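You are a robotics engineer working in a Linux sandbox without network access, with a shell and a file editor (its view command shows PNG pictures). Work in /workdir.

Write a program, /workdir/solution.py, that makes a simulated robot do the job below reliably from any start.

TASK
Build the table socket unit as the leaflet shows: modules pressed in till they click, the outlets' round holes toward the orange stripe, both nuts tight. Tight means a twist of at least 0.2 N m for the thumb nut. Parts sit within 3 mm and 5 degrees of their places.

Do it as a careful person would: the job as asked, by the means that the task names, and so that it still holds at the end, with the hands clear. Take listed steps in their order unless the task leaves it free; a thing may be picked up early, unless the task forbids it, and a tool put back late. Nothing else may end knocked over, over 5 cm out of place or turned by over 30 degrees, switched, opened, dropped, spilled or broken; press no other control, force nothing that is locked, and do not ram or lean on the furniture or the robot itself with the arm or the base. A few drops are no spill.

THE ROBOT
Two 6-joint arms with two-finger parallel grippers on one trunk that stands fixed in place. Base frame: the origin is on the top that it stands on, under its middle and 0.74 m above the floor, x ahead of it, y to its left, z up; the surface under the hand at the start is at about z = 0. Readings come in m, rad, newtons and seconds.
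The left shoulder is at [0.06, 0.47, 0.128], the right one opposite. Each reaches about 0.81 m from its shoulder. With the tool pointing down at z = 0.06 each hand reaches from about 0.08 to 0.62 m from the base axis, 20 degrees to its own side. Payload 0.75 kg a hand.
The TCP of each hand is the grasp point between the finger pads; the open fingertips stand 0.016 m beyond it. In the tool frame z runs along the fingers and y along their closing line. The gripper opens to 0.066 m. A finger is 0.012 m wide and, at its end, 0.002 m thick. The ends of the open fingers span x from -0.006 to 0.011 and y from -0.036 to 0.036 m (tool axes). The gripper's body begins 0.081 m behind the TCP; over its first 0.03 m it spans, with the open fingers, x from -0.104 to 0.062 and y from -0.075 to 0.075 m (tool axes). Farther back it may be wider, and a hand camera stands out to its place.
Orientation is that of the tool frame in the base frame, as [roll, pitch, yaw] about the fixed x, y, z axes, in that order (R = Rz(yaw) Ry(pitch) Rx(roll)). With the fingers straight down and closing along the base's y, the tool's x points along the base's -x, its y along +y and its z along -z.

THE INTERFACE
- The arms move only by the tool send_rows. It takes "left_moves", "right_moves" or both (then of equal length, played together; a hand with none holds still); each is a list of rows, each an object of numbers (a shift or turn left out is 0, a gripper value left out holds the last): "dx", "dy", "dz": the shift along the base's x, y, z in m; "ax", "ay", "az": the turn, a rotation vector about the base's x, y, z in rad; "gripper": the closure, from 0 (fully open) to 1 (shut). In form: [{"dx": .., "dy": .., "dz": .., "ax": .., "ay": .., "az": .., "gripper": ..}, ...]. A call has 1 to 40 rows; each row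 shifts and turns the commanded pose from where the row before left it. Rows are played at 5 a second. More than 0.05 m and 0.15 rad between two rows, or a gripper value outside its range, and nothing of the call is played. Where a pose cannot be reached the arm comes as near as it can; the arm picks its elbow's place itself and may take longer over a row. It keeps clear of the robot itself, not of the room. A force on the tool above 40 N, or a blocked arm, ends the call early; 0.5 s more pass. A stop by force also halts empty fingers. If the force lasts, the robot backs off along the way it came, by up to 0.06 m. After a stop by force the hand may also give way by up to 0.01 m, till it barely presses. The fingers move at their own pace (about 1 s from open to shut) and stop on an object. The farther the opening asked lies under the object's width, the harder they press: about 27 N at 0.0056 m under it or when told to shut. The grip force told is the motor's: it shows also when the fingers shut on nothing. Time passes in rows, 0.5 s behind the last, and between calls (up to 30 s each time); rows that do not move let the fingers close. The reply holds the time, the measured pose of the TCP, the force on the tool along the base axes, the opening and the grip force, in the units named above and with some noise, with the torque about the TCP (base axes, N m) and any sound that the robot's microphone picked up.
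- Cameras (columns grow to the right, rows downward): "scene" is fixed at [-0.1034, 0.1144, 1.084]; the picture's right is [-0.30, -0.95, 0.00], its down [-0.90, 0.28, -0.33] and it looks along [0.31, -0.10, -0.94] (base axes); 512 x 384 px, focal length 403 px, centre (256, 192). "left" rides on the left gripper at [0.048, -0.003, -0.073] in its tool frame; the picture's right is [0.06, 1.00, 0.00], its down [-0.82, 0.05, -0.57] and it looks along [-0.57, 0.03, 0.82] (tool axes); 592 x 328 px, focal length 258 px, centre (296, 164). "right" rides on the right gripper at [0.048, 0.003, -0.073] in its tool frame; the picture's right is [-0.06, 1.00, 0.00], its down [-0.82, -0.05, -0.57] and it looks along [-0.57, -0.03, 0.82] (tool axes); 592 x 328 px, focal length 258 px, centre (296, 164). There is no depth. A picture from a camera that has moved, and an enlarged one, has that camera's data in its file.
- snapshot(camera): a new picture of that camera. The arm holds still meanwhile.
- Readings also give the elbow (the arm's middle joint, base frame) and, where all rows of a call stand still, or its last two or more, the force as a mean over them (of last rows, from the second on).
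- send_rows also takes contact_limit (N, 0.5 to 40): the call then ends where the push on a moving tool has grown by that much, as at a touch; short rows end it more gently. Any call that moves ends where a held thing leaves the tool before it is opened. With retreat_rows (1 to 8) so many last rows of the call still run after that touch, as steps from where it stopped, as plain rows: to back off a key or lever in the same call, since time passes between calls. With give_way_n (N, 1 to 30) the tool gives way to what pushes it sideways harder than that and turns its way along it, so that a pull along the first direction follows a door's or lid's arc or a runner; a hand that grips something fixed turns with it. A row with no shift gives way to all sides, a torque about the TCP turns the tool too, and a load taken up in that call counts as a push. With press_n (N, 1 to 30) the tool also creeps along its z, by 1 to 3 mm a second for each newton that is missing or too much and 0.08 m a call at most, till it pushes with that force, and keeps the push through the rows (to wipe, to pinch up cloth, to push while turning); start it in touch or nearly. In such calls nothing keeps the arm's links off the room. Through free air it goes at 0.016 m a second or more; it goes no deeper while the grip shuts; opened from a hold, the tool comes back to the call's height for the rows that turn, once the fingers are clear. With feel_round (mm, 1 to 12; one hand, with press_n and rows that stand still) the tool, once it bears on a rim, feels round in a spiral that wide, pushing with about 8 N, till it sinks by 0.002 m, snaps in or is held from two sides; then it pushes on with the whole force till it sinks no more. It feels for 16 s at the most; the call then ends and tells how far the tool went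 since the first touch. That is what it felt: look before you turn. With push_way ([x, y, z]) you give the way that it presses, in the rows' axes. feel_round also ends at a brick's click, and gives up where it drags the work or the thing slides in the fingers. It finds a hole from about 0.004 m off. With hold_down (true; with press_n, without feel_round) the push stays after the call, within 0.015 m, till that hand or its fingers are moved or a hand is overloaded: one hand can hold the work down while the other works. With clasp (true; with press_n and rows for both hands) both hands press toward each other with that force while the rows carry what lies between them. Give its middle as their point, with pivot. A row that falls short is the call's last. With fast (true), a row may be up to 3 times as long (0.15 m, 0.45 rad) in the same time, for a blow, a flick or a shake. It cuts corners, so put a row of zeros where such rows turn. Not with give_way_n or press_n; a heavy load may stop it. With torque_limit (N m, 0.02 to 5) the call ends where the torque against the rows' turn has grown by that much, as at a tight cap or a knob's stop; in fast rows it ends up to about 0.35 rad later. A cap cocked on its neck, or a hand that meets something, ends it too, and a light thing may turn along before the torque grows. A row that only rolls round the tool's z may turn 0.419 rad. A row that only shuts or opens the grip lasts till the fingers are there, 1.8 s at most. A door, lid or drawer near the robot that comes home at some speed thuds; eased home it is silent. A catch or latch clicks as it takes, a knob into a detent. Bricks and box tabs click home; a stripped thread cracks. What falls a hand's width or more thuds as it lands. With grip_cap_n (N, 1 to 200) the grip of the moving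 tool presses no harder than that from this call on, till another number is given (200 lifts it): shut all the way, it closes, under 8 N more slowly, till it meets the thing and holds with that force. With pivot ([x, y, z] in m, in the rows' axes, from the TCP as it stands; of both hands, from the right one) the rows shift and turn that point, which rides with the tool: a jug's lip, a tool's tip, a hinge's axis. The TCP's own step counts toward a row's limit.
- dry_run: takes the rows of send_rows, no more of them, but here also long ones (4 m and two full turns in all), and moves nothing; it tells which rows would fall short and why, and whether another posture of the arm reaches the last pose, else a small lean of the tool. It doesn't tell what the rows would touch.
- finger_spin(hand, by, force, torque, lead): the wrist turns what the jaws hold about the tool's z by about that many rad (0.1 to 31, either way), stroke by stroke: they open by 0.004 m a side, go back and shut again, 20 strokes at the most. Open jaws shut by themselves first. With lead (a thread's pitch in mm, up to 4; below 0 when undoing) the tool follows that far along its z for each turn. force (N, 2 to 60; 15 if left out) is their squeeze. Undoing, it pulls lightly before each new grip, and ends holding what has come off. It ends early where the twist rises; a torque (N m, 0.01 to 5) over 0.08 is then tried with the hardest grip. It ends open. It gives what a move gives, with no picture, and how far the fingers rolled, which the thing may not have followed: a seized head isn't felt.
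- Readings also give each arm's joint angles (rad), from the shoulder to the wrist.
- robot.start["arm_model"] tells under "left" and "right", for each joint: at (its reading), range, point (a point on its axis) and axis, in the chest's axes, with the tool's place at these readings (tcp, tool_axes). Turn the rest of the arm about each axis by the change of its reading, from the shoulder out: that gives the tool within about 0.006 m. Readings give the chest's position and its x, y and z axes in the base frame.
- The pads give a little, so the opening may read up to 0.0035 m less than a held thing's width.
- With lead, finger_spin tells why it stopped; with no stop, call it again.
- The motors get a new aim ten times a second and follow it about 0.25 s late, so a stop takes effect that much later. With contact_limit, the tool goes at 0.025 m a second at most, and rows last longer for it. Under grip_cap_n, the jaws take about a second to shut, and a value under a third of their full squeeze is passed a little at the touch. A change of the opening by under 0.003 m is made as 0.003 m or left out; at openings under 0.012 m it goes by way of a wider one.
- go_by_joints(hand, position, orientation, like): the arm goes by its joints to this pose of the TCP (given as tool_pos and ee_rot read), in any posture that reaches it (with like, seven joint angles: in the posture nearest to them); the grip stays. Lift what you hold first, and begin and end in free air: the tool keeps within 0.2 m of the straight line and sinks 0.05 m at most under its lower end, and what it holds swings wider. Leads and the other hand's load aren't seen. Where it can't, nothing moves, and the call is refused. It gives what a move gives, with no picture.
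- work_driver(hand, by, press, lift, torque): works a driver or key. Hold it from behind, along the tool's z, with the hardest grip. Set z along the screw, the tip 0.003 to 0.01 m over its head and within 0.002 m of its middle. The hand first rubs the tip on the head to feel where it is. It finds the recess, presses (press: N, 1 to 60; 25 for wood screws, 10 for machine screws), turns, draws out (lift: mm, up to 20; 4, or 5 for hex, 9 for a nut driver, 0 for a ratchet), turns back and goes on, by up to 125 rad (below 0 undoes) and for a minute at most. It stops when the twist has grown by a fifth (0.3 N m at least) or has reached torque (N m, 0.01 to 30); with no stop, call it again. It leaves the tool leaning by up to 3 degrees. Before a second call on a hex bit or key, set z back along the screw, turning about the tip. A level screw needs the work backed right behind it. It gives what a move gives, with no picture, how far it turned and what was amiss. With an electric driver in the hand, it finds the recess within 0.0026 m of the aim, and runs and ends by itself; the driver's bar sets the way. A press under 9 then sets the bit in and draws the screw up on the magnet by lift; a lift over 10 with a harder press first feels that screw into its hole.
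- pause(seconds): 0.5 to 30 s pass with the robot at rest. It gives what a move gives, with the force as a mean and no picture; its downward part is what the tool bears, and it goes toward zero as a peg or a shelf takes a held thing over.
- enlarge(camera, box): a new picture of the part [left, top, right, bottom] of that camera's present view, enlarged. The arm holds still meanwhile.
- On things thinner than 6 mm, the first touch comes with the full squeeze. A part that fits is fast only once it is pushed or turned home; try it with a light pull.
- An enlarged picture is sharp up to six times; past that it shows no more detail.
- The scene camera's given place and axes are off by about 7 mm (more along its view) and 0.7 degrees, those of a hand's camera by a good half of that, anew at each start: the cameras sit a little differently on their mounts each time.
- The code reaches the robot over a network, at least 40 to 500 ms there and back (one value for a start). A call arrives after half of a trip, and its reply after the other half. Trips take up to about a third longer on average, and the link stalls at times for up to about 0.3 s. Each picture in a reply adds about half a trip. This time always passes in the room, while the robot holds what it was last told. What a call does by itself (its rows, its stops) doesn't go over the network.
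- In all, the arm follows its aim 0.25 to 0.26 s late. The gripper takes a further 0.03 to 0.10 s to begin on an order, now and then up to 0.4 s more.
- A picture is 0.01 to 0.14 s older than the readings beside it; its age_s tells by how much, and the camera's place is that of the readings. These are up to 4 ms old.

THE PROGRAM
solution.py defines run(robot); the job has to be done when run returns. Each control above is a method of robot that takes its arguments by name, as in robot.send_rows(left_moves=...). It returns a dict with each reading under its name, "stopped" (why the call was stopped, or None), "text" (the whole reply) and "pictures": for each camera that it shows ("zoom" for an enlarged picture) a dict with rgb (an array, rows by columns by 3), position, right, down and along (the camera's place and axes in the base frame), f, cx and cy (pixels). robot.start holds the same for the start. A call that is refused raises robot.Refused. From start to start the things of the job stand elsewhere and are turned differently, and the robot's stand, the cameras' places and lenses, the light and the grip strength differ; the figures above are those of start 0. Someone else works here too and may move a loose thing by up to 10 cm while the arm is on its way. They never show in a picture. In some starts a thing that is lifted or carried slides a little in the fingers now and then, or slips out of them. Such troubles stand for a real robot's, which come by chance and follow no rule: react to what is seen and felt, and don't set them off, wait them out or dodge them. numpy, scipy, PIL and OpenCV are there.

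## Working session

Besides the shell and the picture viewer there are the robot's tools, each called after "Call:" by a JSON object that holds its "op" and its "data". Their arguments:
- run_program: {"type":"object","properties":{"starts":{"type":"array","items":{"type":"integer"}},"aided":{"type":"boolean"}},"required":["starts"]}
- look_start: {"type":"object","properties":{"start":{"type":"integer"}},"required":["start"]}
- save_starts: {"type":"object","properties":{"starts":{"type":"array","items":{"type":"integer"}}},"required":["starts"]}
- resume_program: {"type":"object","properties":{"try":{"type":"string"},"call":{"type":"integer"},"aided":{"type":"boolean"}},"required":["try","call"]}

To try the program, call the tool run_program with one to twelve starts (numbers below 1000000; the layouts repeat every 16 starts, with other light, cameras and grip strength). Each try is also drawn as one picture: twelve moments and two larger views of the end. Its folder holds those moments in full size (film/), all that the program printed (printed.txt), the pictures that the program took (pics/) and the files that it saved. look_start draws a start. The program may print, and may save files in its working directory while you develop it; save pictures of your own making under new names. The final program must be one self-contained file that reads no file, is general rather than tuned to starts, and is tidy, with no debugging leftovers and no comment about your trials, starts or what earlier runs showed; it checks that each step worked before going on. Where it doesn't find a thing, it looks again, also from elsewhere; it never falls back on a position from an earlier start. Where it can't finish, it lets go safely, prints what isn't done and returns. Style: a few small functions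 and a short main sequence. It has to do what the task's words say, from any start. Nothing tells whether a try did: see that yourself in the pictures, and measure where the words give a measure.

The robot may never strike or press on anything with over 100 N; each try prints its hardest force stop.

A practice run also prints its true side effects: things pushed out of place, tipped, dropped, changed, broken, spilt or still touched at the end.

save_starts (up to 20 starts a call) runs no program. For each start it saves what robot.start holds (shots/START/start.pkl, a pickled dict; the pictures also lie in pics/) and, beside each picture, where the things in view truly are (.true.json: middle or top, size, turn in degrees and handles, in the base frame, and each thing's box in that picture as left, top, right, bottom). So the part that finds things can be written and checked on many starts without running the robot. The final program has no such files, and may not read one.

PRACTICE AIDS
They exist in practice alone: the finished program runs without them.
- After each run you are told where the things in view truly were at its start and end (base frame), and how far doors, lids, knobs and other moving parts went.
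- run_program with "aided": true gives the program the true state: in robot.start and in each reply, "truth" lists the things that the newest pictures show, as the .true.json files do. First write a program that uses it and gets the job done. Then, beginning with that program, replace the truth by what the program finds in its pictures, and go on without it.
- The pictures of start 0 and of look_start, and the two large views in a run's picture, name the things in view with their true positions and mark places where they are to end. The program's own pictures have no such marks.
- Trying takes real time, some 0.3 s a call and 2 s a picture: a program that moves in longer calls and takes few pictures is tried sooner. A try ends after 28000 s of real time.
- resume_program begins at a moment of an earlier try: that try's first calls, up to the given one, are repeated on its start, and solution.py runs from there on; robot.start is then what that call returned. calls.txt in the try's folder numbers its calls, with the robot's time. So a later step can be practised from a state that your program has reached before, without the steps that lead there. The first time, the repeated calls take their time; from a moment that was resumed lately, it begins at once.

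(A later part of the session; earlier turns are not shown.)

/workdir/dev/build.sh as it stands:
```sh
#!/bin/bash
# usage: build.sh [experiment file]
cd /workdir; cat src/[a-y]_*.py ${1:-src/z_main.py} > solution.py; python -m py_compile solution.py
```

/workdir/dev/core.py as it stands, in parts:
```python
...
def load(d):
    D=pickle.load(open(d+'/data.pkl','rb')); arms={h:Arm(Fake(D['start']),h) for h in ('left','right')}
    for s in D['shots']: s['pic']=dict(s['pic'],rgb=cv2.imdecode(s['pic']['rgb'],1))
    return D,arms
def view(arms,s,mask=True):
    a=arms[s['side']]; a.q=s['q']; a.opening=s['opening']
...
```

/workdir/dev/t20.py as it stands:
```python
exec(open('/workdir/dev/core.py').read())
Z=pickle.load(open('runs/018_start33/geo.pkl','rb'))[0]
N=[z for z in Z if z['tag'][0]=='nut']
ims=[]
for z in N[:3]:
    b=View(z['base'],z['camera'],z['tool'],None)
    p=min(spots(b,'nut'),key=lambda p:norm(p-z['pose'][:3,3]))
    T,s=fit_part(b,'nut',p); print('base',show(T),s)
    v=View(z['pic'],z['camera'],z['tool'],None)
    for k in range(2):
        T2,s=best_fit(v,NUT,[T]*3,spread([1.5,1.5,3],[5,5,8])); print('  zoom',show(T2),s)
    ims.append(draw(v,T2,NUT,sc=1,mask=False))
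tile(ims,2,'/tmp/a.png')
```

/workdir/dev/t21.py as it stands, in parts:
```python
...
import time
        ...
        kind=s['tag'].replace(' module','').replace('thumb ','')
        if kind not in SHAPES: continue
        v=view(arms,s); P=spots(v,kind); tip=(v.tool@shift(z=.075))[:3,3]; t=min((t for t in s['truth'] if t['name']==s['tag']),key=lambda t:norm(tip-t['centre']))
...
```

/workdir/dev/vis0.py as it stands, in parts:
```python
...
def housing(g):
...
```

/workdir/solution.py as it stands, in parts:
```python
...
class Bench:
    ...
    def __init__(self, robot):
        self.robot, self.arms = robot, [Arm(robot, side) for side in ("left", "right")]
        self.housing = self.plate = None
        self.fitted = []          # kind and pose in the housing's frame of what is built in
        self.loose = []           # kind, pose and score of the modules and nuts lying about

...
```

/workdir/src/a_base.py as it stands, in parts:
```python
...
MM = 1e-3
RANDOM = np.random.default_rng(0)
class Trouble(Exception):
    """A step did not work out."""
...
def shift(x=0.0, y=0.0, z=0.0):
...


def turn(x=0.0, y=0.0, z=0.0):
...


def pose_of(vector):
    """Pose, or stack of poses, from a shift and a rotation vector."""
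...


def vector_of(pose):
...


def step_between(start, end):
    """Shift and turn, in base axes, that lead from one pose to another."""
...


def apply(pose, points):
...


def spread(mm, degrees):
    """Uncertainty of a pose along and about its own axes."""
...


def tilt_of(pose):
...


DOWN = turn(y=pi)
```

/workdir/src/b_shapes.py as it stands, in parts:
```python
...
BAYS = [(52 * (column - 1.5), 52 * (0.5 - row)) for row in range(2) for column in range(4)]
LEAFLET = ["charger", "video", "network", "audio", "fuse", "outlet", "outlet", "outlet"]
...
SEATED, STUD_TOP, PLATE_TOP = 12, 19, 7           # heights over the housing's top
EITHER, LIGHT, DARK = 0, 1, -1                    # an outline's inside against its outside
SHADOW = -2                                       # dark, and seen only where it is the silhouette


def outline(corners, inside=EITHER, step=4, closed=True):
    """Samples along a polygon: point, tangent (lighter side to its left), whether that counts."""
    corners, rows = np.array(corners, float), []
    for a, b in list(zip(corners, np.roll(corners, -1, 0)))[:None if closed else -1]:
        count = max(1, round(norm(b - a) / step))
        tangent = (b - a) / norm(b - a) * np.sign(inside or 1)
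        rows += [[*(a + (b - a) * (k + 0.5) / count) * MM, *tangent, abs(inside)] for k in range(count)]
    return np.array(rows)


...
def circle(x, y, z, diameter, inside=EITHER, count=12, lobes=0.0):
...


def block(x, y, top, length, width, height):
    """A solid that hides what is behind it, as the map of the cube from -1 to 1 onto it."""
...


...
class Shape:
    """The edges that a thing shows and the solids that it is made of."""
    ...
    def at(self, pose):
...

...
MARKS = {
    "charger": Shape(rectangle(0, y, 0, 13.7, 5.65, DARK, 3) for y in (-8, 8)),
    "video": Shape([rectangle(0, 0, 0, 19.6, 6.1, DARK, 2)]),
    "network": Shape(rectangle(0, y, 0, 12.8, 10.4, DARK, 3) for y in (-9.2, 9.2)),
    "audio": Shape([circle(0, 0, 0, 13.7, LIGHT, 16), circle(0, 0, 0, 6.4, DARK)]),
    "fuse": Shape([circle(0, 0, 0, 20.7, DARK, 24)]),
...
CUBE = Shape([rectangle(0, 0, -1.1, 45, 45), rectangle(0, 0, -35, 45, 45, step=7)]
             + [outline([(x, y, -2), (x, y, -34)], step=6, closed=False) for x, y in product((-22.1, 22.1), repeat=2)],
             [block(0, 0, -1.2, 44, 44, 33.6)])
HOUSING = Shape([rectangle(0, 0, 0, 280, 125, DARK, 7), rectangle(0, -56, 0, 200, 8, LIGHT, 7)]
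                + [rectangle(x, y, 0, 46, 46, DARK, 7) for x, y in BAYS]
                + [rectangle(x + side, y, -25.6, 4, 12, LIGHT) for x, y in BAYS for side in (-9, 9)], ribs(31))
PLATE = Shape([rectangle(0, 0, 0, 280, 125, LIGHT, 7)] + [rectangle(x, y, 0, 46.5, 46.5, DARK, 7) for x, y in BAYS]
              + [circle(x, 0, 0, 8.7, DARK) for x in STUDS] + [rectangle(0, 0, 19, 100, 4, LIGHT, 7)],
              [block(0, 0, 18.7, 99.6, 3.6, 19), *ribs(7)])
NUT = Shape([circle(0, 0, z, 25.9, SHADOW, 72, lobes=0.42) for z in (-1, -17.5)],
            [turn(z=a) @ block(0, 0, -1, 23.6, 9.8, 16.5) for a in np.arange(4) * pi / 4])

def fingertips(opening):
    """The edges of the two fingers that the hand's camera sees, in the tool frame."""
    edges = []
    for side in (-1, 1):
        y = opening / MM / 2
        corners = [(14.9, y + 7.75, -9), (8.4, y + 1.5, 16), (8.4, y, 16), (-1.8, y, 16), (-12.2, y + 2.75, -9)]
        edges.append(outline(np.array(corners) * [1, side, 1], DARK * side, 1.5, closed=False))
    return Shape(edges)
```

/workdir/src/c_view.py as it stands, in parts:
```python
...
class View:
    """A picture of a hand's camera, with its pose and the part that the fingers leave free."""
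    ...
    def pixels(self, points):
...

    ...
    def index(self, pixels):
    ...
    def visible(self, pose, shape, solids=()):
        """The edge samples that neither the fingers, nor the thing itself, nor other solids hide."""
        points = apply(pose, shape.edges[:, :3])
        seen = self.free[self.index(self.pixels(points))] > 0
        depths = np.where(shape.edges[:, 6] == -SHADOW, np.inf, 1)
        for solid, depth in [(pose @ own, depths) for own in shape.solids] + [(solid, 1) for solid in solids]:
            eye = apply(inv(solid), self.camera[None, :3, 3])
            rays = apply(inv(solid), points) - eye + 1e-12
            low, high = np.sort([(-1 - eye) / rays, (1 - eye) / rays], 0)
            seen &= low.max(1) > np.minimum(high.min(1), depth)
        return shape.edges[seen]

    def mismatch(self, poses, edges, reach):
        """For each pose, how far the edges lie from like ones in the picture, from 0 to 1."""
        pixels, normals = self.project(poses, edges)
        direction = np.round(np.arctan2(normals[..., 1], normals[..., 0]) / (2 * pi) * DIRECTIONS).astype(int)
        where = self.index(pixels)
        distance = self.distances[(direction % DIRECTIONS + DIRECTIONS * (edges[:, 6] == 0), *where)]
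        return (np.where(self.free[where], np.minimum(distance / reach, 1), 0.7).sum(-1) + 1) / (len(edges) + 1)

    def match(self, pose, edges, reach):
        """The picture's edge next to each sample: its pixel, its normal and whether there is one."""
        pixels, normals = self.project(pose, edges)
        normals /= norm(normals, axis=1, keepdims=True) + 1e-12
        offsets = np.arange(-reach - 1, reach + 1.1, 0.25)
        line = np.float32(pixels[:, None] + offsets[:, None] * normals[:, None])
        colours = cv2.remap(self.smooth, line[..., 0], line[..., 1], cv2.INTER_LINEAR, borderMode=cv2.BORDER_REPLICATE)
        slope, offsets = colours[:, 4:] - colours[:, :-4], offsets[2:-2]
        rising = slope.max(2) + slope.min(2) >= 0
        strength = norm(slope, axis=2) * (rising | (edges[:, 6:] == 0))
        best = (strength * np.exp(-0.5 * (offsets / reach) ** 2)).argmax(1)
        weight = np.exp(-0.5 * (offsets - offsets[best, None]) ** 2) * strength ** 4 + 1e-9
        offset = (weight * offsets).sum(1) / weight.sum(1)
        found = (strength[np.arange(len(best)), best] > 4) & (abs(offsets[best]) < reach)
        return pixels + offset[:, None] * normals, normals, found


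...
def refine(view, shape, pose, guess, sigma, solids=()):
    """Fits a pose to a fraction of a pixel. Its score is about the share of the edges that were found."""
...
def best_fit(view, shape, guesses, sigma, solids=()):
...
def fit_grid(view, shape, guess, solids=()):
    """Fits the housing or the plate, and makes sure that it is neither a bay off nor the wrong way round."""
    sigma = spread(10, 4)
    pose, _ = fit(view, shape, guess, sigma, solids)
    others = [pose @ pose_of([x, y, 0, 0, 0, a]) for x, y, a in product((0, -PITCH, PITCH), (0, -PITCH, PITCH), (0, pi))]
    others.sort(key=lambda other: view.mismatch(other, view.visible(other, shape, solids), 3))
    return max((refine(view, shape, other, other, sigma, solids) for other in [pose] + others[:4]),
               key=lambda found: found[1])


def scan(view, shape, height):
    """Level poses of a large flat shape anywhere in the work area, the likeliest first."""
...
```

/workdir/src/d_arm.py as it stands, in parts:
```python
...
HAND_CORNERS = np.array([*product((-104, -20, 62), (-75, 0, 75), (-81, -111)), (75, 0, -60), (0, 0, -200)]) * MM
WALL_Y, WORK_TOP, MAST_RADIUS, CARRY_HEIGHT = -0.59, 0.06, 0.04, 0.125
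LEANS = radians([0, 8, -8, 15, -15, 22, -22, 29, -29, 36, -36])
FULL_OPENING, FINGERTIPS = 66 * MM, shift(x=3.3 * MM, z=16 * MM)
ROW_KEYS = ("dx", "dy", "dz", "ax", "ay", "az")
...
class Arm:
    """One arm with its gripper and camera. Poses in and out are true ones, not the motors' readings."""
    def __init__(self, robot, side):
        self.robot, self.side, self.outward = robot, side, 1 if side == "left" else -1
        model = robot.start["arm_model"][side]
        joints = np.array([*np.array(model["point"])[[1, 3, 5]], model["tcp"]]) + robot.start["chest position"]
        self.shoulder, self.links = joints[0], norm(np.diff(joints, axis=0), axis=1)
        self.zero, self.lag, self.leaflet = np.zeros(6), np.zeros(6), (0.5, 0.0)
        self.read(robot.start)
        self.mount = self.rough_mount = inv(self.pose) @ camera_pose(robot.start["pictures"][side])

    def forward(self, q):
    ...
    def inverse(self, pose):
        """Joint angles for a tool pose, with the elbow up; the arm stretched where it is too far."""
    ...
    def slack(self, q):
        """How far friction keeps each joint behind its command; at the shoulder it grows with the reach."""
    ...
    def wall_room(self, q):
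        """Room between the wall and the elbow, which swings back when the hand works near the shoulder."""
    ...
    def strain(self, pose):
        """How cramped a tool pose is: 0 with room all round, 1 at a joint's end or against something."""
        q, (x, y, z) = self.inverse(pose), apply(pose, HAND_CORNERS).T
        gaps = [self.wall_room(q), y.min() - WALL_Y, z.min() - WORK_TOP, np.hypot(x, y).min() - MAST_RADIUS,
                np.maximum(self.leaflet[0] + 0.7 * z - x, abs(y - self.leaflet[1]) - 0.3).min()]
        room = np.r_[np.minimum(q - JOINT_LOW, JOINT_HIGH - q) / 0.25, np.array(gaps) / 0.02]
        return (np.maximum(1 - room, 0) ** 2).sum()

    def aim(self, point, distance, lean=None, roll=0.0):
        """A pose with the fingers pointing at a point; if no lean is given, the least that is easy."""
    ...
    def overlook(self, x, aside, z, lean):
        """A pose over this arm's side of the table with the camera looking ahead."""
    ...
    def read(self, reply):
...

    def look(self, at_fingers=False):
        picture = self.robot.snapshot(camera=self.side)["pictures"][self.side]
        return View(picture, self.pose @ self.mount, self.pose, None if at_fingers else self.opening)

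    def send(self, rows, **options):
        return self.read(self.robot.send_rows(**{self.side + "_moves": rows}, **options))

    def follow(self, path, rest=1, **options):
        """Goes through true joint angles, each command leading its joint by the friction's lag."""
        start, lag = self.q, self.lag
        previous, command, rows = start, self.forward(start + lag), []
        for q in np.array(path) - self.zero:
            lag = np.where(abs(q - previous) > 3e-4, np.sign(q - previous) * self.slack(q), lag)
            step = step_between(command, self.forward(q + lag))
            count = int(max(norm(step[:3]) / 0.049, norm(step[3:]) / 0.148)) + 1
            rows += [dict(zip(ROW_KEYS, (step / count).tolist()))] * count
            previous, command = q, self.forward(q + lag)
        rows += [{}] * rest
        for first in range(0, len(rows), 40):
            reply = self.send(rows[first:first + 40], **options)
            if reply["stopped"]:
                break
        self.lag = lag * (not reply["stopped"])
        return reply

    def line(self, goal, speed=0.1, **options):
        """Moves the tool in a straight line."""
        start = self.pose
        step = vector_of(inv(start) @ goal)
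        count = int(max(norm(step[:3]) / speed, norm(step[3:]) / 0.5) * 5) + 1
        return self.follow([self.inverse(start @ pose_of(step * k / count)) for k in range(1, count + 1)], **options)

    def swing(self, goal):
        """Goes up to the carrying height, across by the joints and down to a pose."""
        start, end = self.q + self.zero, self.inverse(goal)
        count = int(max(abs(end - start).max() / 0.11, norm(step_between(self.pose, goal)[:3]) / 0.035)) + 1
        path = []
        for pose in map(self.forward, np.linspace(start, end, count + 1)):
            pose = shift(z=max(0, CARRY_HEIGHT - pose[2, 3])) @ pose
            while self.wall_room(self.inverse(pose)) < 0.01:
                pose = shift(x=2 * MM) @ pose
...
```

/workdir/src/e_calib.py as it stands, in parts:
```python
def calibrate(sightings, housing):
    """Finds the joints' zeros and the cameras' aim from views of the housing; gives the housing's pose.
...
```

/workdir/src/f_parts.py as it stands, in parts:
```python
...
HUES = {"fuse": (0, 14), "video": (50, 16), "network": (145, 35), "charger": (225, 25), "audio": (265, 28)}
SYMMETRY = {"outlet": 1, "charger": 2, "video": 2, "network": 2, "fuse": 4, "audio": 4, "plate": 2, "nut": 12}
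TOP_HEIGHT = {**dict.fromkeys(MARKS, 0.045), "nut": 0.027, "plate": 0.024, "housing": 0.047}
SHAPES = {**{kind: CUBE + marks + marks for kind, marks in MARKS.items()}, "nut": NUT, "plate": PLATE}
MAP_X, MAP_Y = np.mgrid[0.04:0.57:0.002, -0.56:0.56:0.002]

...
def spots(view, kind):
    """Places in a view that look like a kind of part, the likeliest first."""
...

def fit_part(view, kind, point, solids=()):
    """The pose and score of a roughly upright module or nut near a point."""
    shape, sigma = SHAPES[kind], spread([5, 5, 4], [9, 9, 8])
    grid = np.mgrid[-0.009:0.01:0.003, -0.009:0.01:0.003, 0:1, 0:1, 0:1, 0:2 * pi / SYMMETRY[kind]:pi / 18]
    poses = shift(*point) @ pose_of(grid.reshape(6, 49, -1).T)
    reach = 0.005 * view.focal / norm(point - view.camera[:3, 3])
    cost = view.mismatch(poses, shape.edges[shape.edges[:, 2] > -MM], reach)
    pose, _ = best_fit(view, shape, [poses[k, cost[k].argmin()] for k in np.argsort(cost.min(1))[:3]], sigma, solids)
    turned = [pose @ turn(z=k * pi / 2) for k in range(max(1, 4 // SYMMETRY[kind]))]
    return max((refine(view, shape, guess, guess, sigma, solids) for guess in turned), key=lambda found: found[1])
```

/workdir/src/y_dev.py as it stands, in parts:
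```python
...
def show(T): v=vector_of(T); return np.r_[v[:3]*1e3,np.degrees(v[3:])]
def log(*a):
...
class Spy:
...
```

View /tmp/a.png

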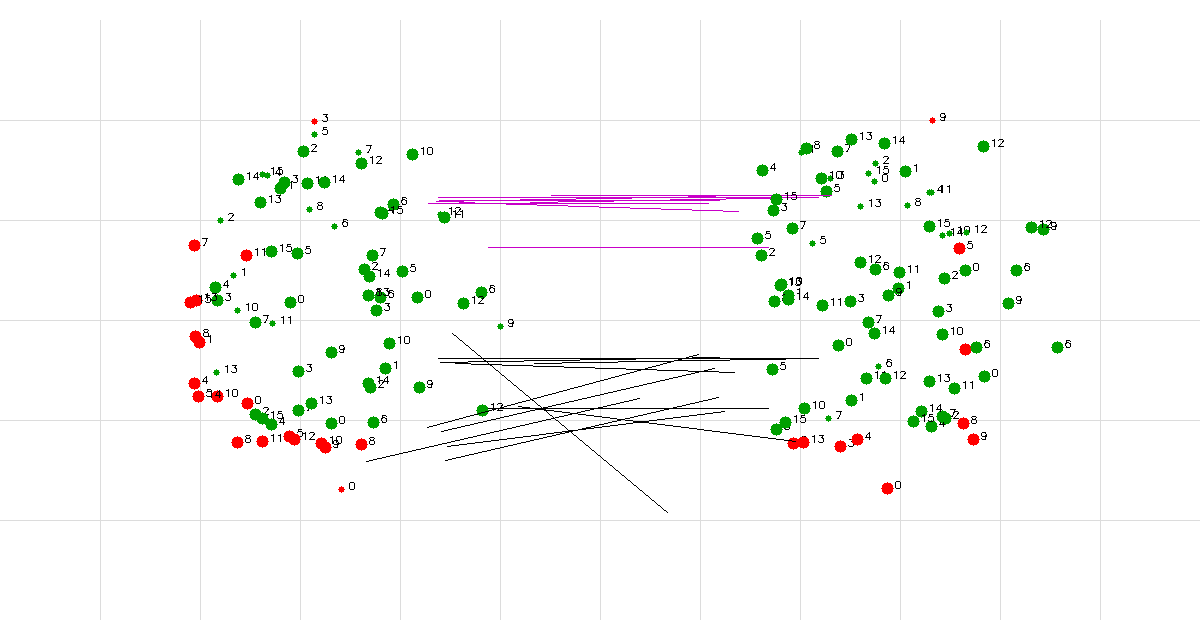

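View /workdir/start0/pics/000_scene.png

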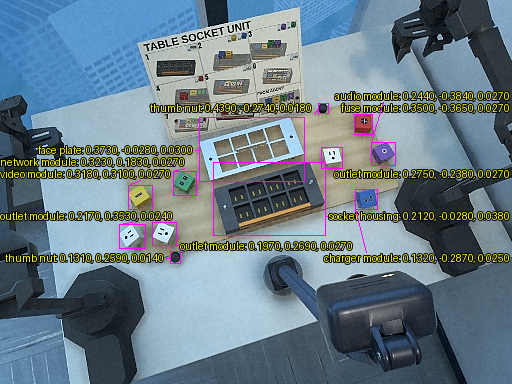

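```bash
cd /workdir
python - <<'EOF'
p='src/b_shapes.py'; s=open(p).read()
a=s.index('NUT = Shape'); b=s.index('def fingertips')
s=s[:a]+'''NUT = Shape([circle(0, 0, z, 26.4, SHADOW, 72, lobes=0.42) for z in (-2.2, -16.5)] + [circle(0, 0, 0, 23.6, LIGHT, 24)],
            [turn(z=a) @ block(0, 0, -2.2, 23.6, 9.8, 14.2) for a in np.arange(4) * pi / 4])
MODULES = list(MARKS)
MARKS["nut"] = Shape([circle(0, 0, -18, 8, count=16)])
SHAPES = {**{kind: CUBE + MARKS[kind] + MARKS[kind] for kind in MODULES}, "nut": NUT + MARKS["nut"], "plate": PLATE}
SYMMETRY = {"outlet": 1, "charger": 2, "video": 2, "network": 2, "fuse": 4, "audio": 4, "plate": 2, "nut": 12}
HEIGHT = {**dict.fromkeys(MODULES, 36 * MM), "nut": 18 * MM, "plate": 7 * MM}
WIDTH = {**dict.fromkeys(MODULES, 45 * MM), "nut": 27 * MM, "plate": 4 * MM}


'''+s[b:]
open(p,'w').write(s)

p='src/f_parts.py'; s=open(p).read()
s=s.replace('''SYMMETRY = {"outlet": 1, "charger": 2, "video": 2, "network": 2, "fuse": 4, "audio": 4, "plate": 2, "nut": 12}
TOP_HEIGHT = {**dict.fromkeys(MARKS, 0.045), "nut": 0.027, "plate": 0.024, "housing": 0.047}
SHAPES = {**{kind: CUBE + marks + marks for kind, marks in MARKS.items()}, "nut": NUT, "plate": PLATE}
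''','''TOP_HEIGHT = {**dict.fromkeys(MODULES, 0.045), "nut": 0.027, "plate": 0.024, "housing": 0.047}
FACES = pose_of(np.c_[np.zeros((24, 3)), Rotation.create_group("O").as_rotvec()])     # the ways to lay a cube down
TILTS = [turn()] + [turn(0.4 * np.cos(a), 0.4 * np.sin(a)) for a in np.arange(6) * pi / 3]
''')
a=s.index('def fit_part')
s=s[:a]+'''def about_middle(kind, turns):
    return shift(z=-HEIGHT[kind] / 2) @ turns @ shift(z=HEIGHT[kind] / 2)


def right_way(view, kind, pose, solids=()):
    """Of the poses with the same outline, the one that the marks speak for; with its score."""
    marks = Shape([MARKS[kind].edges], SHAPES[kind].solids)

    def evidence(found):
        edges = view.visible(found[0], marks, solids)
        return 1 - view.mismatch(found[0], edges, 3) if len(edges) > 8 else 0.4 * found[1]

    variants = pose @ about_middle(kind, FACES[abs(FACES[:, 2, 2]) > 0.5])
    return max((refine(view, SHAPES[kind], guess, guess, spread(4, 8), solids) for guess in variants), key=evidence)


def fit_part(view, kind, point, solids=(), fallen=False):
    """The pose and score of a module or nut near a point. A fallen one may lie on any face, and higher up."""
    shape, ray = SHAPES[kind], view.camera[:3, 3] - point
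    grid = np.mgrid[-0.009:0.01:0.003, -0.009:0.01:0.003, 0:1].reshape(3, -1).T
    points = np.vstack([point + grid + ray * rise / ray[2] for rise in ((0, 0.02, 0.045) if fallen else (0,))])
    shifts, guesses = pose_of(np.c_[points, np.zeros_like(points)]), []
    faces = about_middle(kind, FACES[(FACES[:, 2, 2] > 0.5) | fallen])
    for tilt, yaw, face in product(TILTS, np.arange(7) * pi / 14, faces):
        poses = shifts @ tilt @ turn(z=yaw) @ face
        edges = view.visible(poses[len(grid) // 2], shape)
        cost = view.mismatch(poses, edges[::2], 0.004 * view.focal / norm(ray))
        guesses.append((cost.min() + 0.05 * tilt_of(tilt), poses[cost.argmin()]))
    guesses = [pose for _, pose in sorted(guesses, key=lambda guess: guess[0])[:12 if fallen else 4]]
    return right_way(view, kind, best_fit(view, shape, guesses, spread(4, 7), solids)[0], solids)
'''
open(p,'w').write(s)
EOF
time python dev/t21.py
```

```text
32 out s0.93 t0/0 z-3 | out s0.93 t16/16 z-4 | vid s0.89 t0/0 z-4 | net s0.92 t1/0 z-4 | nut s0.65 t23/28 z-2 | fus s0.88 t2/0 z-4 | out s0.90 t1/0 z-3 | cha s0.88 t21/23 z-4 | aud s0.93 t1/0 z-3 | nut s0.76 t3/0 z-2
33 out s0.94 t0/0 z-3 | out s0.93 t1/0 z-3 | vid s0.86 t18/19 z-5 | net s0.89 t1/0 z-2 | nut s0.79 t2/0 z-2 | fus s0.90 t1/0 z-1 | out s0.91 t0/0 z-0 | cha s0.85 t1/0 z+0 | aud s0.82 t1/0 z-1 | nut s0.80 t2/0 z+1
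35 out s0.94 t0/0 z-4 | out s0.91 t0/0 z-3 | vid s0.85 t0/0 z-3 | net s0.77 t3/0 z-5 | nut s0.72 t22/29 z-5 | fus s0.91 t0/0 z-4 | out s0.92 t1/0 z-5 | cha s0.93 t16/17 z-4 | aud s0.87 t2/0 z-5 | nut s0.01 t176/0 z-5
36 out s0.88 t16/16 z-3 | out s0.93 t0/0 z-2 | vid s0.93 t0/0 z-2 | net s0.89 t2/0 z-4 | nut s0.74 t3/0 z-3 | fus s0.91 t17/16 z-3 | out s0.89 t1/0 z-3 | cha s0.93 t1/0 z-2 | aud s0.92 t17/17 z-2 | nut s0.75 t4/0 z-4
38 out s0.95 t1/0 z-3 | out s0.87 t0/0 z-4 | vid s0.88 t0/0 z-3 | net s0.87 t1/0 z-4 | nut s0.70 t8/0 z-2 | fus s0.87 t0/0 z-5 | out s0.28 t27/0 z+4 | cha s0.92 t0/0 z-5 | aud s0.85 t1/0 z-4 | nut s0.78 t3/0 z-4
39 out s0.88 t1/0 z-2 | out s0.94 t1/0 z-0 | vid s0.94 t13/13 z-0 | net s0.89 t3/0 z-1 | nut s0.82 t2/0 z+1 | fus s0.93 t0/0 z-0 | out s0.89 t1/0 z+1 | cha s0.91 t1/0 z-0 | aud s0.86 t0/0 z+1 | nut s0.70 t21/0 z+2
41 out s0.94 t1/0 z-1 | out s0.93 t1/0 z-1 | vid s0.94 t16/16 z-3 | net s0.92 t1/0 z-2 | nut s0.79 t3/0 z-0 | fus s0.92 t16/16 z-1 | out s0.89 t0/0 z-0 | cha s0.93 t1/0 z-1 | aud s0.91 t1/0 z+0 | nut s0.75 t19/26 z+1
45 out s0.94 t1/0 z-4 | out s0.93 t14/15 z-3 | vid s0.88 t3/0 z-5 | net s0.94 t1/0 z-4 | nut s0.80 t3/0 z-2 | fus s0.94 t1/0 z-3 | out s0.91 t0/0 z-3 | cha s0.89 t13/14 z-4 | aud s0.88 t1/0 z-3 | nut s0.01 t177/0 z-2
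real	0m45.032s
user	0m43.708s
sys	0m0.840s
```

```bash
cd /workdir; python - <<'EOF'
p='src/b_shapes.py'; s=open(p).read()
s=s.replace("SHADOW = -2                                       # dark, and seen only where it is the silhouette\n","SILHOUETTE = 2                                    # an outline that shows only against the background\n")
s=s.replace("np.sign(inside or 1)","(-1 if inside == DARK else 1)").replace("SHADOW","SILHOUETTE")
s=s.replace("point, tangent (lighter side to its left), whether that counts.","point, tangent (lighter side to its left) and the kind of outline.")
open(p,'w').write(s)
p='src/c_view.py'; s=open(p).read()
s=s.replace("== -SHADOW","== SILHOUETTE").replace("(edges[:, 6] == 0)","(edges[:, 6] != LIGHT)").replace("(edges[:, 6:] == 0)","(edges[:, 6:] != LIGHT)")
open(p,'w').write(s)
EOF
sed -i "s/if kind not in SHAPES: continue/if kind!='nut': continue/" dev/t21.py; python dev/t21.py | tr '\n' ' '; python dev/t20.py
```

```text
32 nut s0.65 t23/28 z-2 | nut s0.76 t3/0 z-2 33 nut s0.79 t2/0 z-2 | nut s0.80 t2/0 z+1 35 nut s0.55 t19/29 z+4 | nut s0.67 t177/0 z-5 36 nut s0.74 t3/0 z-3 | nut s0.75 t4/0 z-4 38 nut s0.72 t21/0 z+1 | nut s0.78 t3/0 z-4 39 nut s0.82 t2/0 z+1 | nut s0.70 t21/0 z+3 41 nut s0.79 t3/0 z-0 | nut s0.76 t19/26 z+1 45 nut s0.80 t3/0 z-2 | nut s0.66 t177/0 z-2 base [ 466.49 -199.38   26.3    -1.12   -4.21  112.33] 0.7845934379457918
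  zoom [ 466.57 -199.43   27.18    0.63   -3.6   112.58] 0.6460674157303371
  zoom [ 466.57 -199.43   27.18    0.63   -3.6   112.57] 0.6460674157303371
base [ 466.6  -198.     27.48   -2.7     3.63   51.37] 0.7423208191126279
  zoom [ 466.63 -197.51   28.33   -2.47    1.77   52.32] 0.596252129471891
  zoom [ 466.63 -197.5    28.33   -2.48    1.84   52.29] 0.5877342419080068
base [ 342.01  368.63   23.42    1.91   -0.75 -165.16] 0.8117816091954023
  zoom [ 341.59  368.58   23.76   12.9    -1.48 -164.46] 0.698005698005698
  zoom [ 341.97  368.55   24.56    1.2     0.45 -165.11] 0.773121387283237
```

```bash
cd /workdir; python - <<'EOF'
p='src/d_arm.py'; s=open(p).read()
s=s.replace('''WALL_Y, WORK_TOP, MAST_RADIUS, CARRY_HEIGHT = -0.59, 0.06, 0.04, 0.125
''','''STIFFNESS = np.array([200, 250, 300, 80, 80, 80])        # of the joints, in N m per rad
WALL_Y, WORK_TOP, CARRY_HEIGHT = -0.59, 0.05, 0.125
MAST_RADIUS, FOOT_RADIUS, FOOT_TOP = 0.04, 0.092, 0.182   # the camera's mast and the arm's own foot
''')
s=s.replace('''        self.read(robot.start)
''','''        self.load = None                                  # kind and pose in the tool frame of what it holds
        self.read(robot.start)
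''')
s=s.replace('''                np.maximum(self.leaflet[0]''','''                np.maximum(np.hypot(x - self.shoulder[0], y - self.shoulder[1]) - FOOT_RADIUS, z - FOOT_TOP).min(),
                np.maximum(self.leaflet[0]''')
a=s.index('    def look(self')
s=s[:a]+'''    def look(self, at_fingers=False):
        picture = self.robot.snapshot(camera=self.side)["pictures"][self.side]
        return View(picture, self.pose @ self.mount, self.pose, None if at_fingers else self.opening)

    def zoom(self, view, point):
        """An enlarged view round a point."""
        half = view.size // 5
        middle = np.clip(view.pixels(point[None])[0], half, view.size - half).astype(int)
        reply = self.robot.enlarge(camera=self.side, box=np.r_[middle - half, middle + half].tolist())
        return View(reply["pictures"]["zoom"], view.camera, view.tool, self.opening)

    def send(self, rows, **options):
        reply = self.read(self.robot.send_rows(**{self.side + "_moves": rows}, **options))
        if reply["stopped"]:
            self.lag = np.zeros(6)
        if reply["stopped"] and (not options or "left the tool" in reply["stopped"]):
            raise Trouble(reply["stopped"])
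        return reply

    def follow(self, path, rest=1):
        """Goes through true joint angles, each command leading its joint by the friction's lag."""
        previous, command, rows = self.q, self.forward(self.q + self.lag), []
        for q in np.array(path) - self.zero:
            self.lag = np.where(abs(q - previous) > 3e-4, np.sign(q - previous) * self.slack(q), self.lag)
            step = step_between(command, self.forward(q + self.lag))
            count = int(max(norm(step[:3]) / 0.049, norm(step[3:]) / 0.148)) + 1
            rows += [dict(zip(ROW_KEYS, (step / count).tolist()))] * count
            previous, command = q, self.forward(q + self.lag)
        rows += [{}] * rest
        return "\\n".join(self.send(rows[first:first + 40])["text"] for first in range(0, len(rows), 40))

    def straight(self, goal, speed):
        start = self.pose
        step = vector_of(inv(start) @ goal)
        count = int(max(norm(step[:3]) / speed, norm(step[3:]) / 0.5) * 5) + 1
        return [self.inverse(start @ pose_of(step * k / count)) for k in range(count + 1)]

    def line(self, goal, speed=0.1):
        self.follow(self.straight(goal, speed)[1:])

    def swing(self, goal):
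        """Goes up to the carrying height, across by the joints and down to a pose."""
        start, end = self.q + self.zero, self.inverse(goal)
        count = int(max(abs(end - start).max() / 0.11, norm(step_between(self.pose, goal)[:3]) / 0.035)) + 1
        path = []
        for pose in map(self.forward, np.linspace(start, end, count + 1)):
            pose = shift(z=max(0, CARRY_HEIGHT - pose[2, 3])) @ pose
            while self.wall_room(self.inverse(pose)) < 0.01:
                pose = shift(x=2 * MM) @ pose
            path.append(self.inverse(pose))
        self.follow(path + [end], rest=2)

    def push(self, goal, force):
        """Goes to a pose, bears on it with a force and comes back; gives the robot's report."""
        path = self.straight(goal, 0.03)
        tips = [(self.forward(path[-1] + step) @ FINGERTIPS)[:3, 3] for step in np.eye(7, 6, -1) * 1e-4]
        lead = (np.array(tips[1:]) - tips[0]) / 1e-4 @ force / STIFFNESS
        path += [path[-1] + lead * share for share in (0.25, 0.5, 0.75, 1, 1, 1)]
        return self.follow(path + path[::-2])

    def feel_in(self, way, force, radius):
        """Presses what it holds along a way and feels round for the opening."""
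        reply = self.send([{}] * 2, press_n=force, push_way=way.tolist(), feel_round=radius)
        if not reply["stopped"]:
            self.send([dict(zip(ROW_KEYS, (way * MM).tolist()))] * 8, contact_limit=0.5)

    def grip(self, opening):
        self.send([{"gripper": float(np.clip(1 - opening / FULL_OPENING, 0, 1))}])

    def let_go(self, margin):
        opening, self.load = WIDTH[self.load[0]] + margin, None
        self.grip(opening)
'''
open(p,'w').write(s)
EOF
cat > src/g_bench.py <<'EOF'

# ---------------------------------------------------------------- what is where

GOOD, FAIR = 0.7, 0.5                # scores from which a fit is believed: anywhere, and where it is expected
SURVEY = [(0.23, 0.29, 0.24, -0.35), (0.33, 0.18, 0.25, -0.1), (0.33, 0.38, 0.25, -0.25)]   # x, |y|, z, lean
MIDDLE = [(0.18, 0.05, 0.24, -0.15), (0.28, 0.08, 0.24, -0.1), (0.22, 0.18, 0.24, -0.2), (0.14, 0.1, 0.24, -0.2)]
CALIBRATION = [(0.03, 0.14, 0.1, 1.1), (0.02, 0.12, 0.5, 0), (0.06, 0.12, 0.05, -1.2), (0, 0.11, 0.4, 2.4)]


def gap(points, solids):
    """The least distance from points to solids."""
    solids = np.array(solids)
    beyond = np.maximum(abs(apply(inv(solids), points)) - 1, 0) * norm(solids[:, None, :3, :3], axis=2)
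    return norm(beyond, axis=2).min()


def distance(pose, other):
    return norm((pose - other)[:3, 3])


class Bench:
    """The two arms and what is known of the kit."""

    def __init__(self, robot):
        self.robot, self.arms = robot, [Arm(robot, side) for side in ("left", "right")]
        self.housing = self.plate = self.board_top = None
        self.fitted = []          # kind and pose in the housing's frame of what is built in
        self.loose = []           # kind, pose and score of the modules and nuts lying about

    @property
    def unit(self):
        """The shape of the housing with all that is built into it."""
        return sum((SHAPES[kind].at(place) for kind, place in self.fitted), HOUSING)

    def obstacles(self, but=None):
        things = [(self.unit, self.housing), (PLATE, self.plate)] + [(SHAPES[part[0]], part[1]) for part in self.loose]
        return [pose @ solid for shape, pose in things if pose is not None and pose is not but for solid in shape.solids]

    def move(self, arm, goal):
        """Brings one arm to a pose, with the other one out of its way."""
        for other in self.arms:
            if other is not arm and other.pose[1, 3] * other.outward < 0.35 + max(0, goal[1, 3] * other.outward) / 2:
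                other.swing(other.overlook(0.3, 0.45, 0.25, -0.25))
        arm.swing(goal)

    def view_from(self, arm, goal):
        self.move(arm, goal)
        return arm.look()

    def nearest_arm(self, pose):
        return min(self.arms, key=lambda arm: norm(arm.shoulder - pose[:3, 3]))

    def find_flat(self, arm, kind):
        """Looks over the middle of the table for the housing or the plate; gives its pose and the view."""
        shape = self.unit if kind == "housing" else PLATE
        for place in MIDDLE:
            view = self.view_from(arm, arm.overlook(*place))
            for guess in scan(view, shape, TOP_HEIGHT[kind]):
                pose, score = fit_grid(view, shape, guess, load_solids(arm))
                if score > GOOD - 0.1 * bool(self.fitted):
                    return pose, view
        raise Trouble(f"the {kind} is not to be seen")

    def housing_in(self, view, solids):
        """Measures the housing anew; tells whether it is still about where it was."""
        pose, score = fit_grid(view, self.unit, self.housing, solids)
        log("   H", show(inv(self.housing) @ pose), round(score, 2))
        if score < FAIR or distance(pose, self.housing) > 0.02:
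            return False
        self.housing = pose
        return True

    def find_fingers(self, arm):
        """Corrects the camera's place on the hand by where it sees the fingertips."""
        for place in SURVEY[::-1] * 2:
            self.move(arm, arm.overlook(*place))
            view = arm.look(at_fingers=True)
            tool, score = best_fit(view, fingertips(arm.opening), [view.tool] * 4, spread(3, 0.3))
            if score > 0.75:
                arm.mount = arm.rough_mount = inv(tool) @ view.camera
                return
        raise Trouble(f"the {arm.side} camera does not show the fingertips")

    def get_bearings(self):
        """Calibrates both arms on the housing, and finds the plate."""
        for arm in self.arms:
            arm.grip(FULL_OPENING)
            self.find_fingers(arm)
        sightings = []
        for arm in self.arms:
            self.housing, view = self.find_flat(arm, "housing")
            own = [(arm, arm.q, inv(view.camera) @ self.housing)]
            for aside, back, lean, roll in CALIBRATION:
                point = self.housing[:3, 3] + [0, aside * arm.outward, -0.01]
                view = self.view_from(arm, arm.aim(point, back, lean, -roll * arm.outward))
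                pose, score = fit_grid(view, self.unit, self.housing)
                if score > GOOD:
                    own.append((arm, arm.q, inv(view.camera) @ pose))
            sightings += own
            self.housing = calibrate(sightings, self.housing)
        self.plate, _ = self.find_flat(self.arms[1], "plate")
        self.board_top = self.plate[2, 3] - 0.015
        for arm in self.arms:
            arm.leaflet = self.plate[:2, 3] + [0.08, 0]

    def note_parts(self, view, kinds, near=None, fallen=False):
        """Adds the parts that a view shows to the loose ones; of two in one place the likelier stays."""
        taken = [pose @ block(0, 0, 40, 280, 125, 80) for pose in (self.housing, self.plate) if pose is not None]
        built_in, leaflet = [self.housing @ place for _, place in self.fitted], self.arms[0].leaflet
        for kind in kinds:
            for point in spots(view, kind):
                if (gap(point[None], taken) < 0.008 and not fallen or near is not None and norm(point - near) > 0.15
                        or point[0] > leaflet[0] + 0.01 and abs(point[1] - leaflet[1]) < 0.25):
                    continue
                pose, score = fit_part(view, kind, point, self.unit.at(self.housing).solids, fallen)
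                rivals = [part for part in self.loose if norm((part[1] - pose)[:2, 3]) < 0.033]
                if (score > GOOD - 0.1 * (kind == "nut") and all(score > rival[2] for rival in rivals)
                        and all(distance(pose, other) > 0.012 for other in built_in)):
                    self.loose = [part for part in self.loose if not any(part is rival for rival in rivals)]
                    self.loose.append((kind, pose, score))

    def survey(self):
        self.loose = []
        for arm in self.arms[::-1]:
            for place in SURVEY:
                self.note_parts(self.view_from(arm, arm.overlook(*place)), [*MODULES, "nut"])

    def forget(self, pose):
        self.loose = [part for part in self.loose if part[1] is not pose]

    def look_for(self, kind, view, near=None):
        """The pose of a part that a view shows and that was not noted before, if any."""
        others = list(self.loose)
        for fallen in (False, True):
            self.note_parts(view, [kind], near, fallen)
            fresh = [part[1] for part in self.loose if not any(part is other for other in others)]
            if fresh:
                return min(fresh, key=lambda pose: 0 if near is None else norm(pose[:3, 3] - near))

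    def find(self, kind, wanted_at):
        """The pose of a loose part from close by; the table is searched anew where it isn't as noted."""
        if kind == "plate":
            self.plate, _ = self.find_flat(self.arms[1], "plate")
            return self.plate
        for _ in range(3):
            for pose in sorted((part[1] for part in self.loose if part[0] == kind), key=lambda p: distance(p, wanted_at)):
                arm = self.nearest_arm(pose)
                self.forget(pose)
                for back, roll in ((0.075, 0), (0.14, arm.outward)):
                    found = self.look_for(kind, self.view_from(arm, arm.aim(pose[:3, 3], back, roll=roll)), pose[:3, 3])
                    if found is not None:
                        return found
            self.survey()
        raise Trouble(f"no loose {kind} is to be seen")


def load_solids(arm):
    return SHAPES[arm.load[0]].at(arm.pose @ arm.load[1]).solids if arm.load else []
EOF
cat > src/h_handle.py <<'EOF'

# ---------------------------------------------------------------- taking a part and setting it down

GRIP_DEPTH = {**dict.fromkeys(MODULES, 8 * MM), "nut": 7 * MM, "plate": -9 * MM}      # of the pads, under its top
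FINGER_POINTS = np.array([(x, side * y, z) for side in (-1, 1) for y, z, xs in
                          ((1, 16, (-2, 8)), (6, -4, (-10, 14)), (11, -24, (-18, 20))) for x in xs]) * MM


def places_for(kind, place):
    """The poses that count as one and the same place."""
    return [place @ turn(z=2 * pi * k / SYMMETRY[kind]) for k in range(SYMMETRY[kind])]


def crowding(tool, opening, solids):
    points = FINGER_POINTS + np.outer(np.sign(FINGER_POINTS[:, 1]), [0, opening / 2, 0])
    return max(0, 1 - gap(apply(tool, points), solids) / 0.006) ** 2


def placing_strain(arm, target, grasp):
    return arm.strain(target @ grasp) + arm.strain(shift(z=0.04) @ target @ grasp)


def grasps(kind, pose):
    """Tool poses in a part's frame that take it from above; each with the roll of the part onto its side."""
    pad = shift(x=0 if kind == "nut" else 3 * MM, z=11 * MM)
    for yaw, roll in product(np.arange(0, 2 * pi, {"plate": pi, "nut": pi / 6}.get(kind, pi / 2)), (0, 1, 2, -1)):
        face = shift(z=-HEIGHT[kind] / 2) @ turn(z=yaw) @ turn(y=roll * pi / 2)
        if tilt_of(pose @ face) < radians(50):
            top = (WIDTH if roll % 2 else HEIGHT)[kind] / 2
            for lean in LEANS:
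                yield face @ shift(z=top - GRIP_DEPTH[kind]) @ turn(y=pi + lean) @ inv(pad), lean, roll


def plan_grasp(bench, kind, pose, place):
    """The arm, grasp and opening that take a part with most room, and whether it can then go straight in."""
    solids, options = bench.obstacles(but=pose), []
    for arm, (grasp, lean, roll) in product(bench.arms, grasps(kind, pose)):
        cost = arm.strain(pose @ grasp) + arm.strain(pose @ grasp @ shift(z=-0.045)) + RANDOM.random() * bench.doubt
        if cost < 3:
            crowded, margin = min((crowding(pose @ grasp, WIDTH[kind] + margin, solids) + extra, margin)
                                  for margin, extra in ((0.014, 0), (0.007, 0.15)))
            direct = np.inf if roll or kind == "nut" and lean else lean ** 2 + min(
                placing_strain(arm, bench.housing @ same, grasp) for same in places_for(kind, place))
            by_rest = 2 + lean ** 2 + (roll != 0) * (tilt_of(DOWN @ grasp) if roll != 2 else 1 - abs(lean)) * 4
            options.append((cost + crowded + min(direct, by_rest), arm, grasp, margin, direct < by_rest))
    if not options:
        raise Trouble(f"the {kind} lies out of reach")
    log("plan", kind, round(min(options, key=lambda option: option[0])[0], 2))
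    return min(options, key=lambda option: option[0])[1:]


def close_view(arm, kind, view, pose):
    return arm.zoom(view, pose[:3, 3]) if kind == "nut" else view


def check_load(arm):
    """Measures the held part, which between the fingers can only slide and pivot; gives the view."""
    (kind, held), view = arm.load, arm.look()
    sigma = np.kron(np.eye(2), abs(held[:3, :3].T)) @ spread([3, 0.4, 3], [0.7, 6, 0.7])
    pose, score = best_fit(close_view(arm, kind, view, view.tool @ held), SHAPES[kind], [view.tool @ held] * 3, sigma)
    log("   held", show(inv(view.tool @ held) @ pose), round(score, 2), arm.opening)
    if score < FAIR:
        raise Trouble(f"the {kind} is not in the hand as it should be")
    arm.load = kind, inv(view.tool) @ pose
    return view


def take(bench, arm, kind, noted, grasp, margin):
    arm.grip(FULL_OPENING)
    view = bench.view_from(arm, noted @ grasp @ shift(z=-0.045))
    pose, score = best_fit(close_view(arm, kind, view, noted), SHAPES[kind], [noted] * 4, spread(4, 4))
    log("   pregrasp", show(inv(noted) @ pose), round(score, 2))
    if score < FAIR:
        raise Trouble(f"the {kind} is no longer where it was")
    arm.grip(WIDTH[kind] + margin)
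    arm.line(pose @ grasp @ shift(z=-0.022))
    arm.line(pose @ grasp, speed=0.05)
    arm.grip(0)
    bench.forget(noted)
    arm.load = kind, inv(grasp)
    arm.line(shift(z=0.04) @ arm.pose)
    check_load(arm)
EOF
cat > src/i_job.py <<'EOF'

# ---------------------------------------------------------------- building the unit

def over(bench, arm, place, height):
    """The tool's pose that has its load so many mm over a place."""
    return bench.housing @ place @ shift(z=height * MM) @ inv(arm.load[1])


def offset(bench, arm, place):
    """Where the load is against its place."""
    return inv(bench.housing @ place) @ arm.pose @ arm.load[1]


def line_up(bench, arm, place, heights):
    """Brings the load over its place, height by height, and measures it and the housing at each."""
    for _ in range(3):
        bench.move(arm, over(bench, arm, place, heights[0]))
        for height in heights[1:]:
            view = check_load(arm)
            if not bench.housing_in(view, load_solids(arm)):
                break
            log("   at", show(offset(bench, arm, place)))
            arm.line(over(bench, arm, place, height), speed=0.03)
        else:
            return
        bench.housing, _ = bench.find_flat(arm, "housing")
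    raise Trouble("the housing is not seen well enough")


def lower_into(bench, arm, place, heights):
    for height in heights:
        arm.line(over(bench, arm, place, height), speed=0.03)
        log("   line", height, show(offset(bench, arm, place)), arm.force)


def put_module(bench, arm, place):
    line_up(bench, arm, place, (52, 38, 29))
    lower_into(bench, arm, place, (20,))
    arm.feel_in(-bench.housing[:3, 2], 9, 4)
    view = check_load(arm)
    bench.housing_in(view, load_solids(arm))
    left = offset(bench, arm, place)
    log("   felt", show(left))
    if left[2, 3] > 15 * MM or tilt_of(left) > 0.12:
        raise Trouble("the module did not enter its bay")
    goal = over(bench, arm, place, 36)
    arm.let_go(3.5 * MM)
    arm.line(goal, speed=0.05)


def measure_seat(bench, arm, kind, place):
    """Where a part is against its place, and how sure that is."""
    view = arm.look()
    if not bench.housing_in(view, SHAPES[kind].at(bench.housing @ place).solids):
        raise Trouble("the housing has moved")
    target = bench.housing @ place
    pose, score = best_fit(view, SHAPES[kind], [target @ shift(z=z) for z in (0, 0.007)], spread([1, 1, 3], 2),
                           bench.unit.at(bench.housing).solids)
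    log("   seat", show(inv(target) @ pose), round(score, 2))
    return inv(target) @ pose, score


def press_module(bench, arm, kind, place):
    """Presses a module home with the shut fingertips."""
    for force in (20, 26, 32):
        measure_seat(bench, arm, kind, place)
        top = bench.housing @ place
        goal = shift(*(top - arm.pose @ FINGERTIPS)[:3, 3]) @ arm.pose
        arm.grip(0)
        arm.line(shift(*top[:3, 2] * 0.016) @ goal, speed=0.05)
        report = arm.push(goal, -force * top[:3, 2])
        arm.line(shift(*top[:3, 2] * 0.03) @ goal)
        arm.grip(FULL_OPENING)
        if "snap" in report:
            measure_seat(bench, arm, kind, place)
            return
    raise Trouble("the module did not click")
EOF
python - <<'EOF'
p='/workdir/src/g_bench.py'; s=open(p).read()
s=s.replace("        self.fitted = []  ","        self.doubt = 0.0          # grows with failures, and makes for other choices\n        self.fitted = []  ")
open(p,'w').write(s)
p='/workdir/src/c_view.py'; s=open(p).read()
s=s.replace('''    return max((refine(view, shape, other, other, sigma, solids) for other in [pose] + others[:4]),
               key=lambda found: found[1])
''','''    fits = [refine(view, shape, other, other, sigma, solids) for other in [pose] + others[:4]]
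    return max(fits, key=lambda found: found[1] + 0.04 * (found is fits[0]))
''')
open(p,'w').write(s)
EOF
cat > dev/e_mod.py <<'EOF'

def dump(bench,tag):
    _pk.dump(dict(arms={a.side:(a.zero,a.mount,a.leaflet,a.lag,a.load) for a in bench.arms},housing=bench.housing,plate=bench.plate,loose=bench.loose,fitted=bench.fitted,board_top=bench.board_top,n=bench.robot.n),open(f'state_{tag}.pkl','wb'))
def run(robot):
    robot=Spy(robot); bench=Bench(robot)
    bench.get_bearings(); bench.survey()
    log('housing',show(bench.housing),[np.degrees(a.zero) for a in bench.arms],[(p[0],round(p[2],2)) for p in bench.loose])
    for idx,kind in enumerate(LEAFLET):
        place=shift(*np.r_[BAYS[idx],SEATED]*MM); dump(bench,idx)
        for attempt in range(3):
          try:
            log('=====',kind,attempt)
            pose=bench.find(kind,bench.housing@place)
            arm,grasp,margin,direct=plan_grasp(bench,kind,pose,place); log(arm.side,show(inv(DOWN)@grasp),margin,direct,show(pose))
            if not direct: print('not direct'); return
            take(bench,arm,kind,pose,grasp,margin)
            pl=min(places_for(kind,place),key=lambda p:placing_strain(arm,bench.housing@p,inv(arm.load[1])))
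            put_module(bench,arm,pl); press_module(bench,arm,kind,pl); bench.fitted.append((kind,pl)); break
          except Trouble as e:
            log('TROUBLE',e); print('TROUBLE',kind,e)
            if 'left the tool' in str(e): bench.loose.append((kind,shift(*arm.pose[:2,3],.045),0)); arm.load=None; arm.grip(FULL_OPENING)
            elif 'no longer' not in str(e): return
        else: return
    dump(bench,8); print('all in',robot.n)
EOF
dev/build.sh dev/e_mod.py
```

```text
(no output)
```

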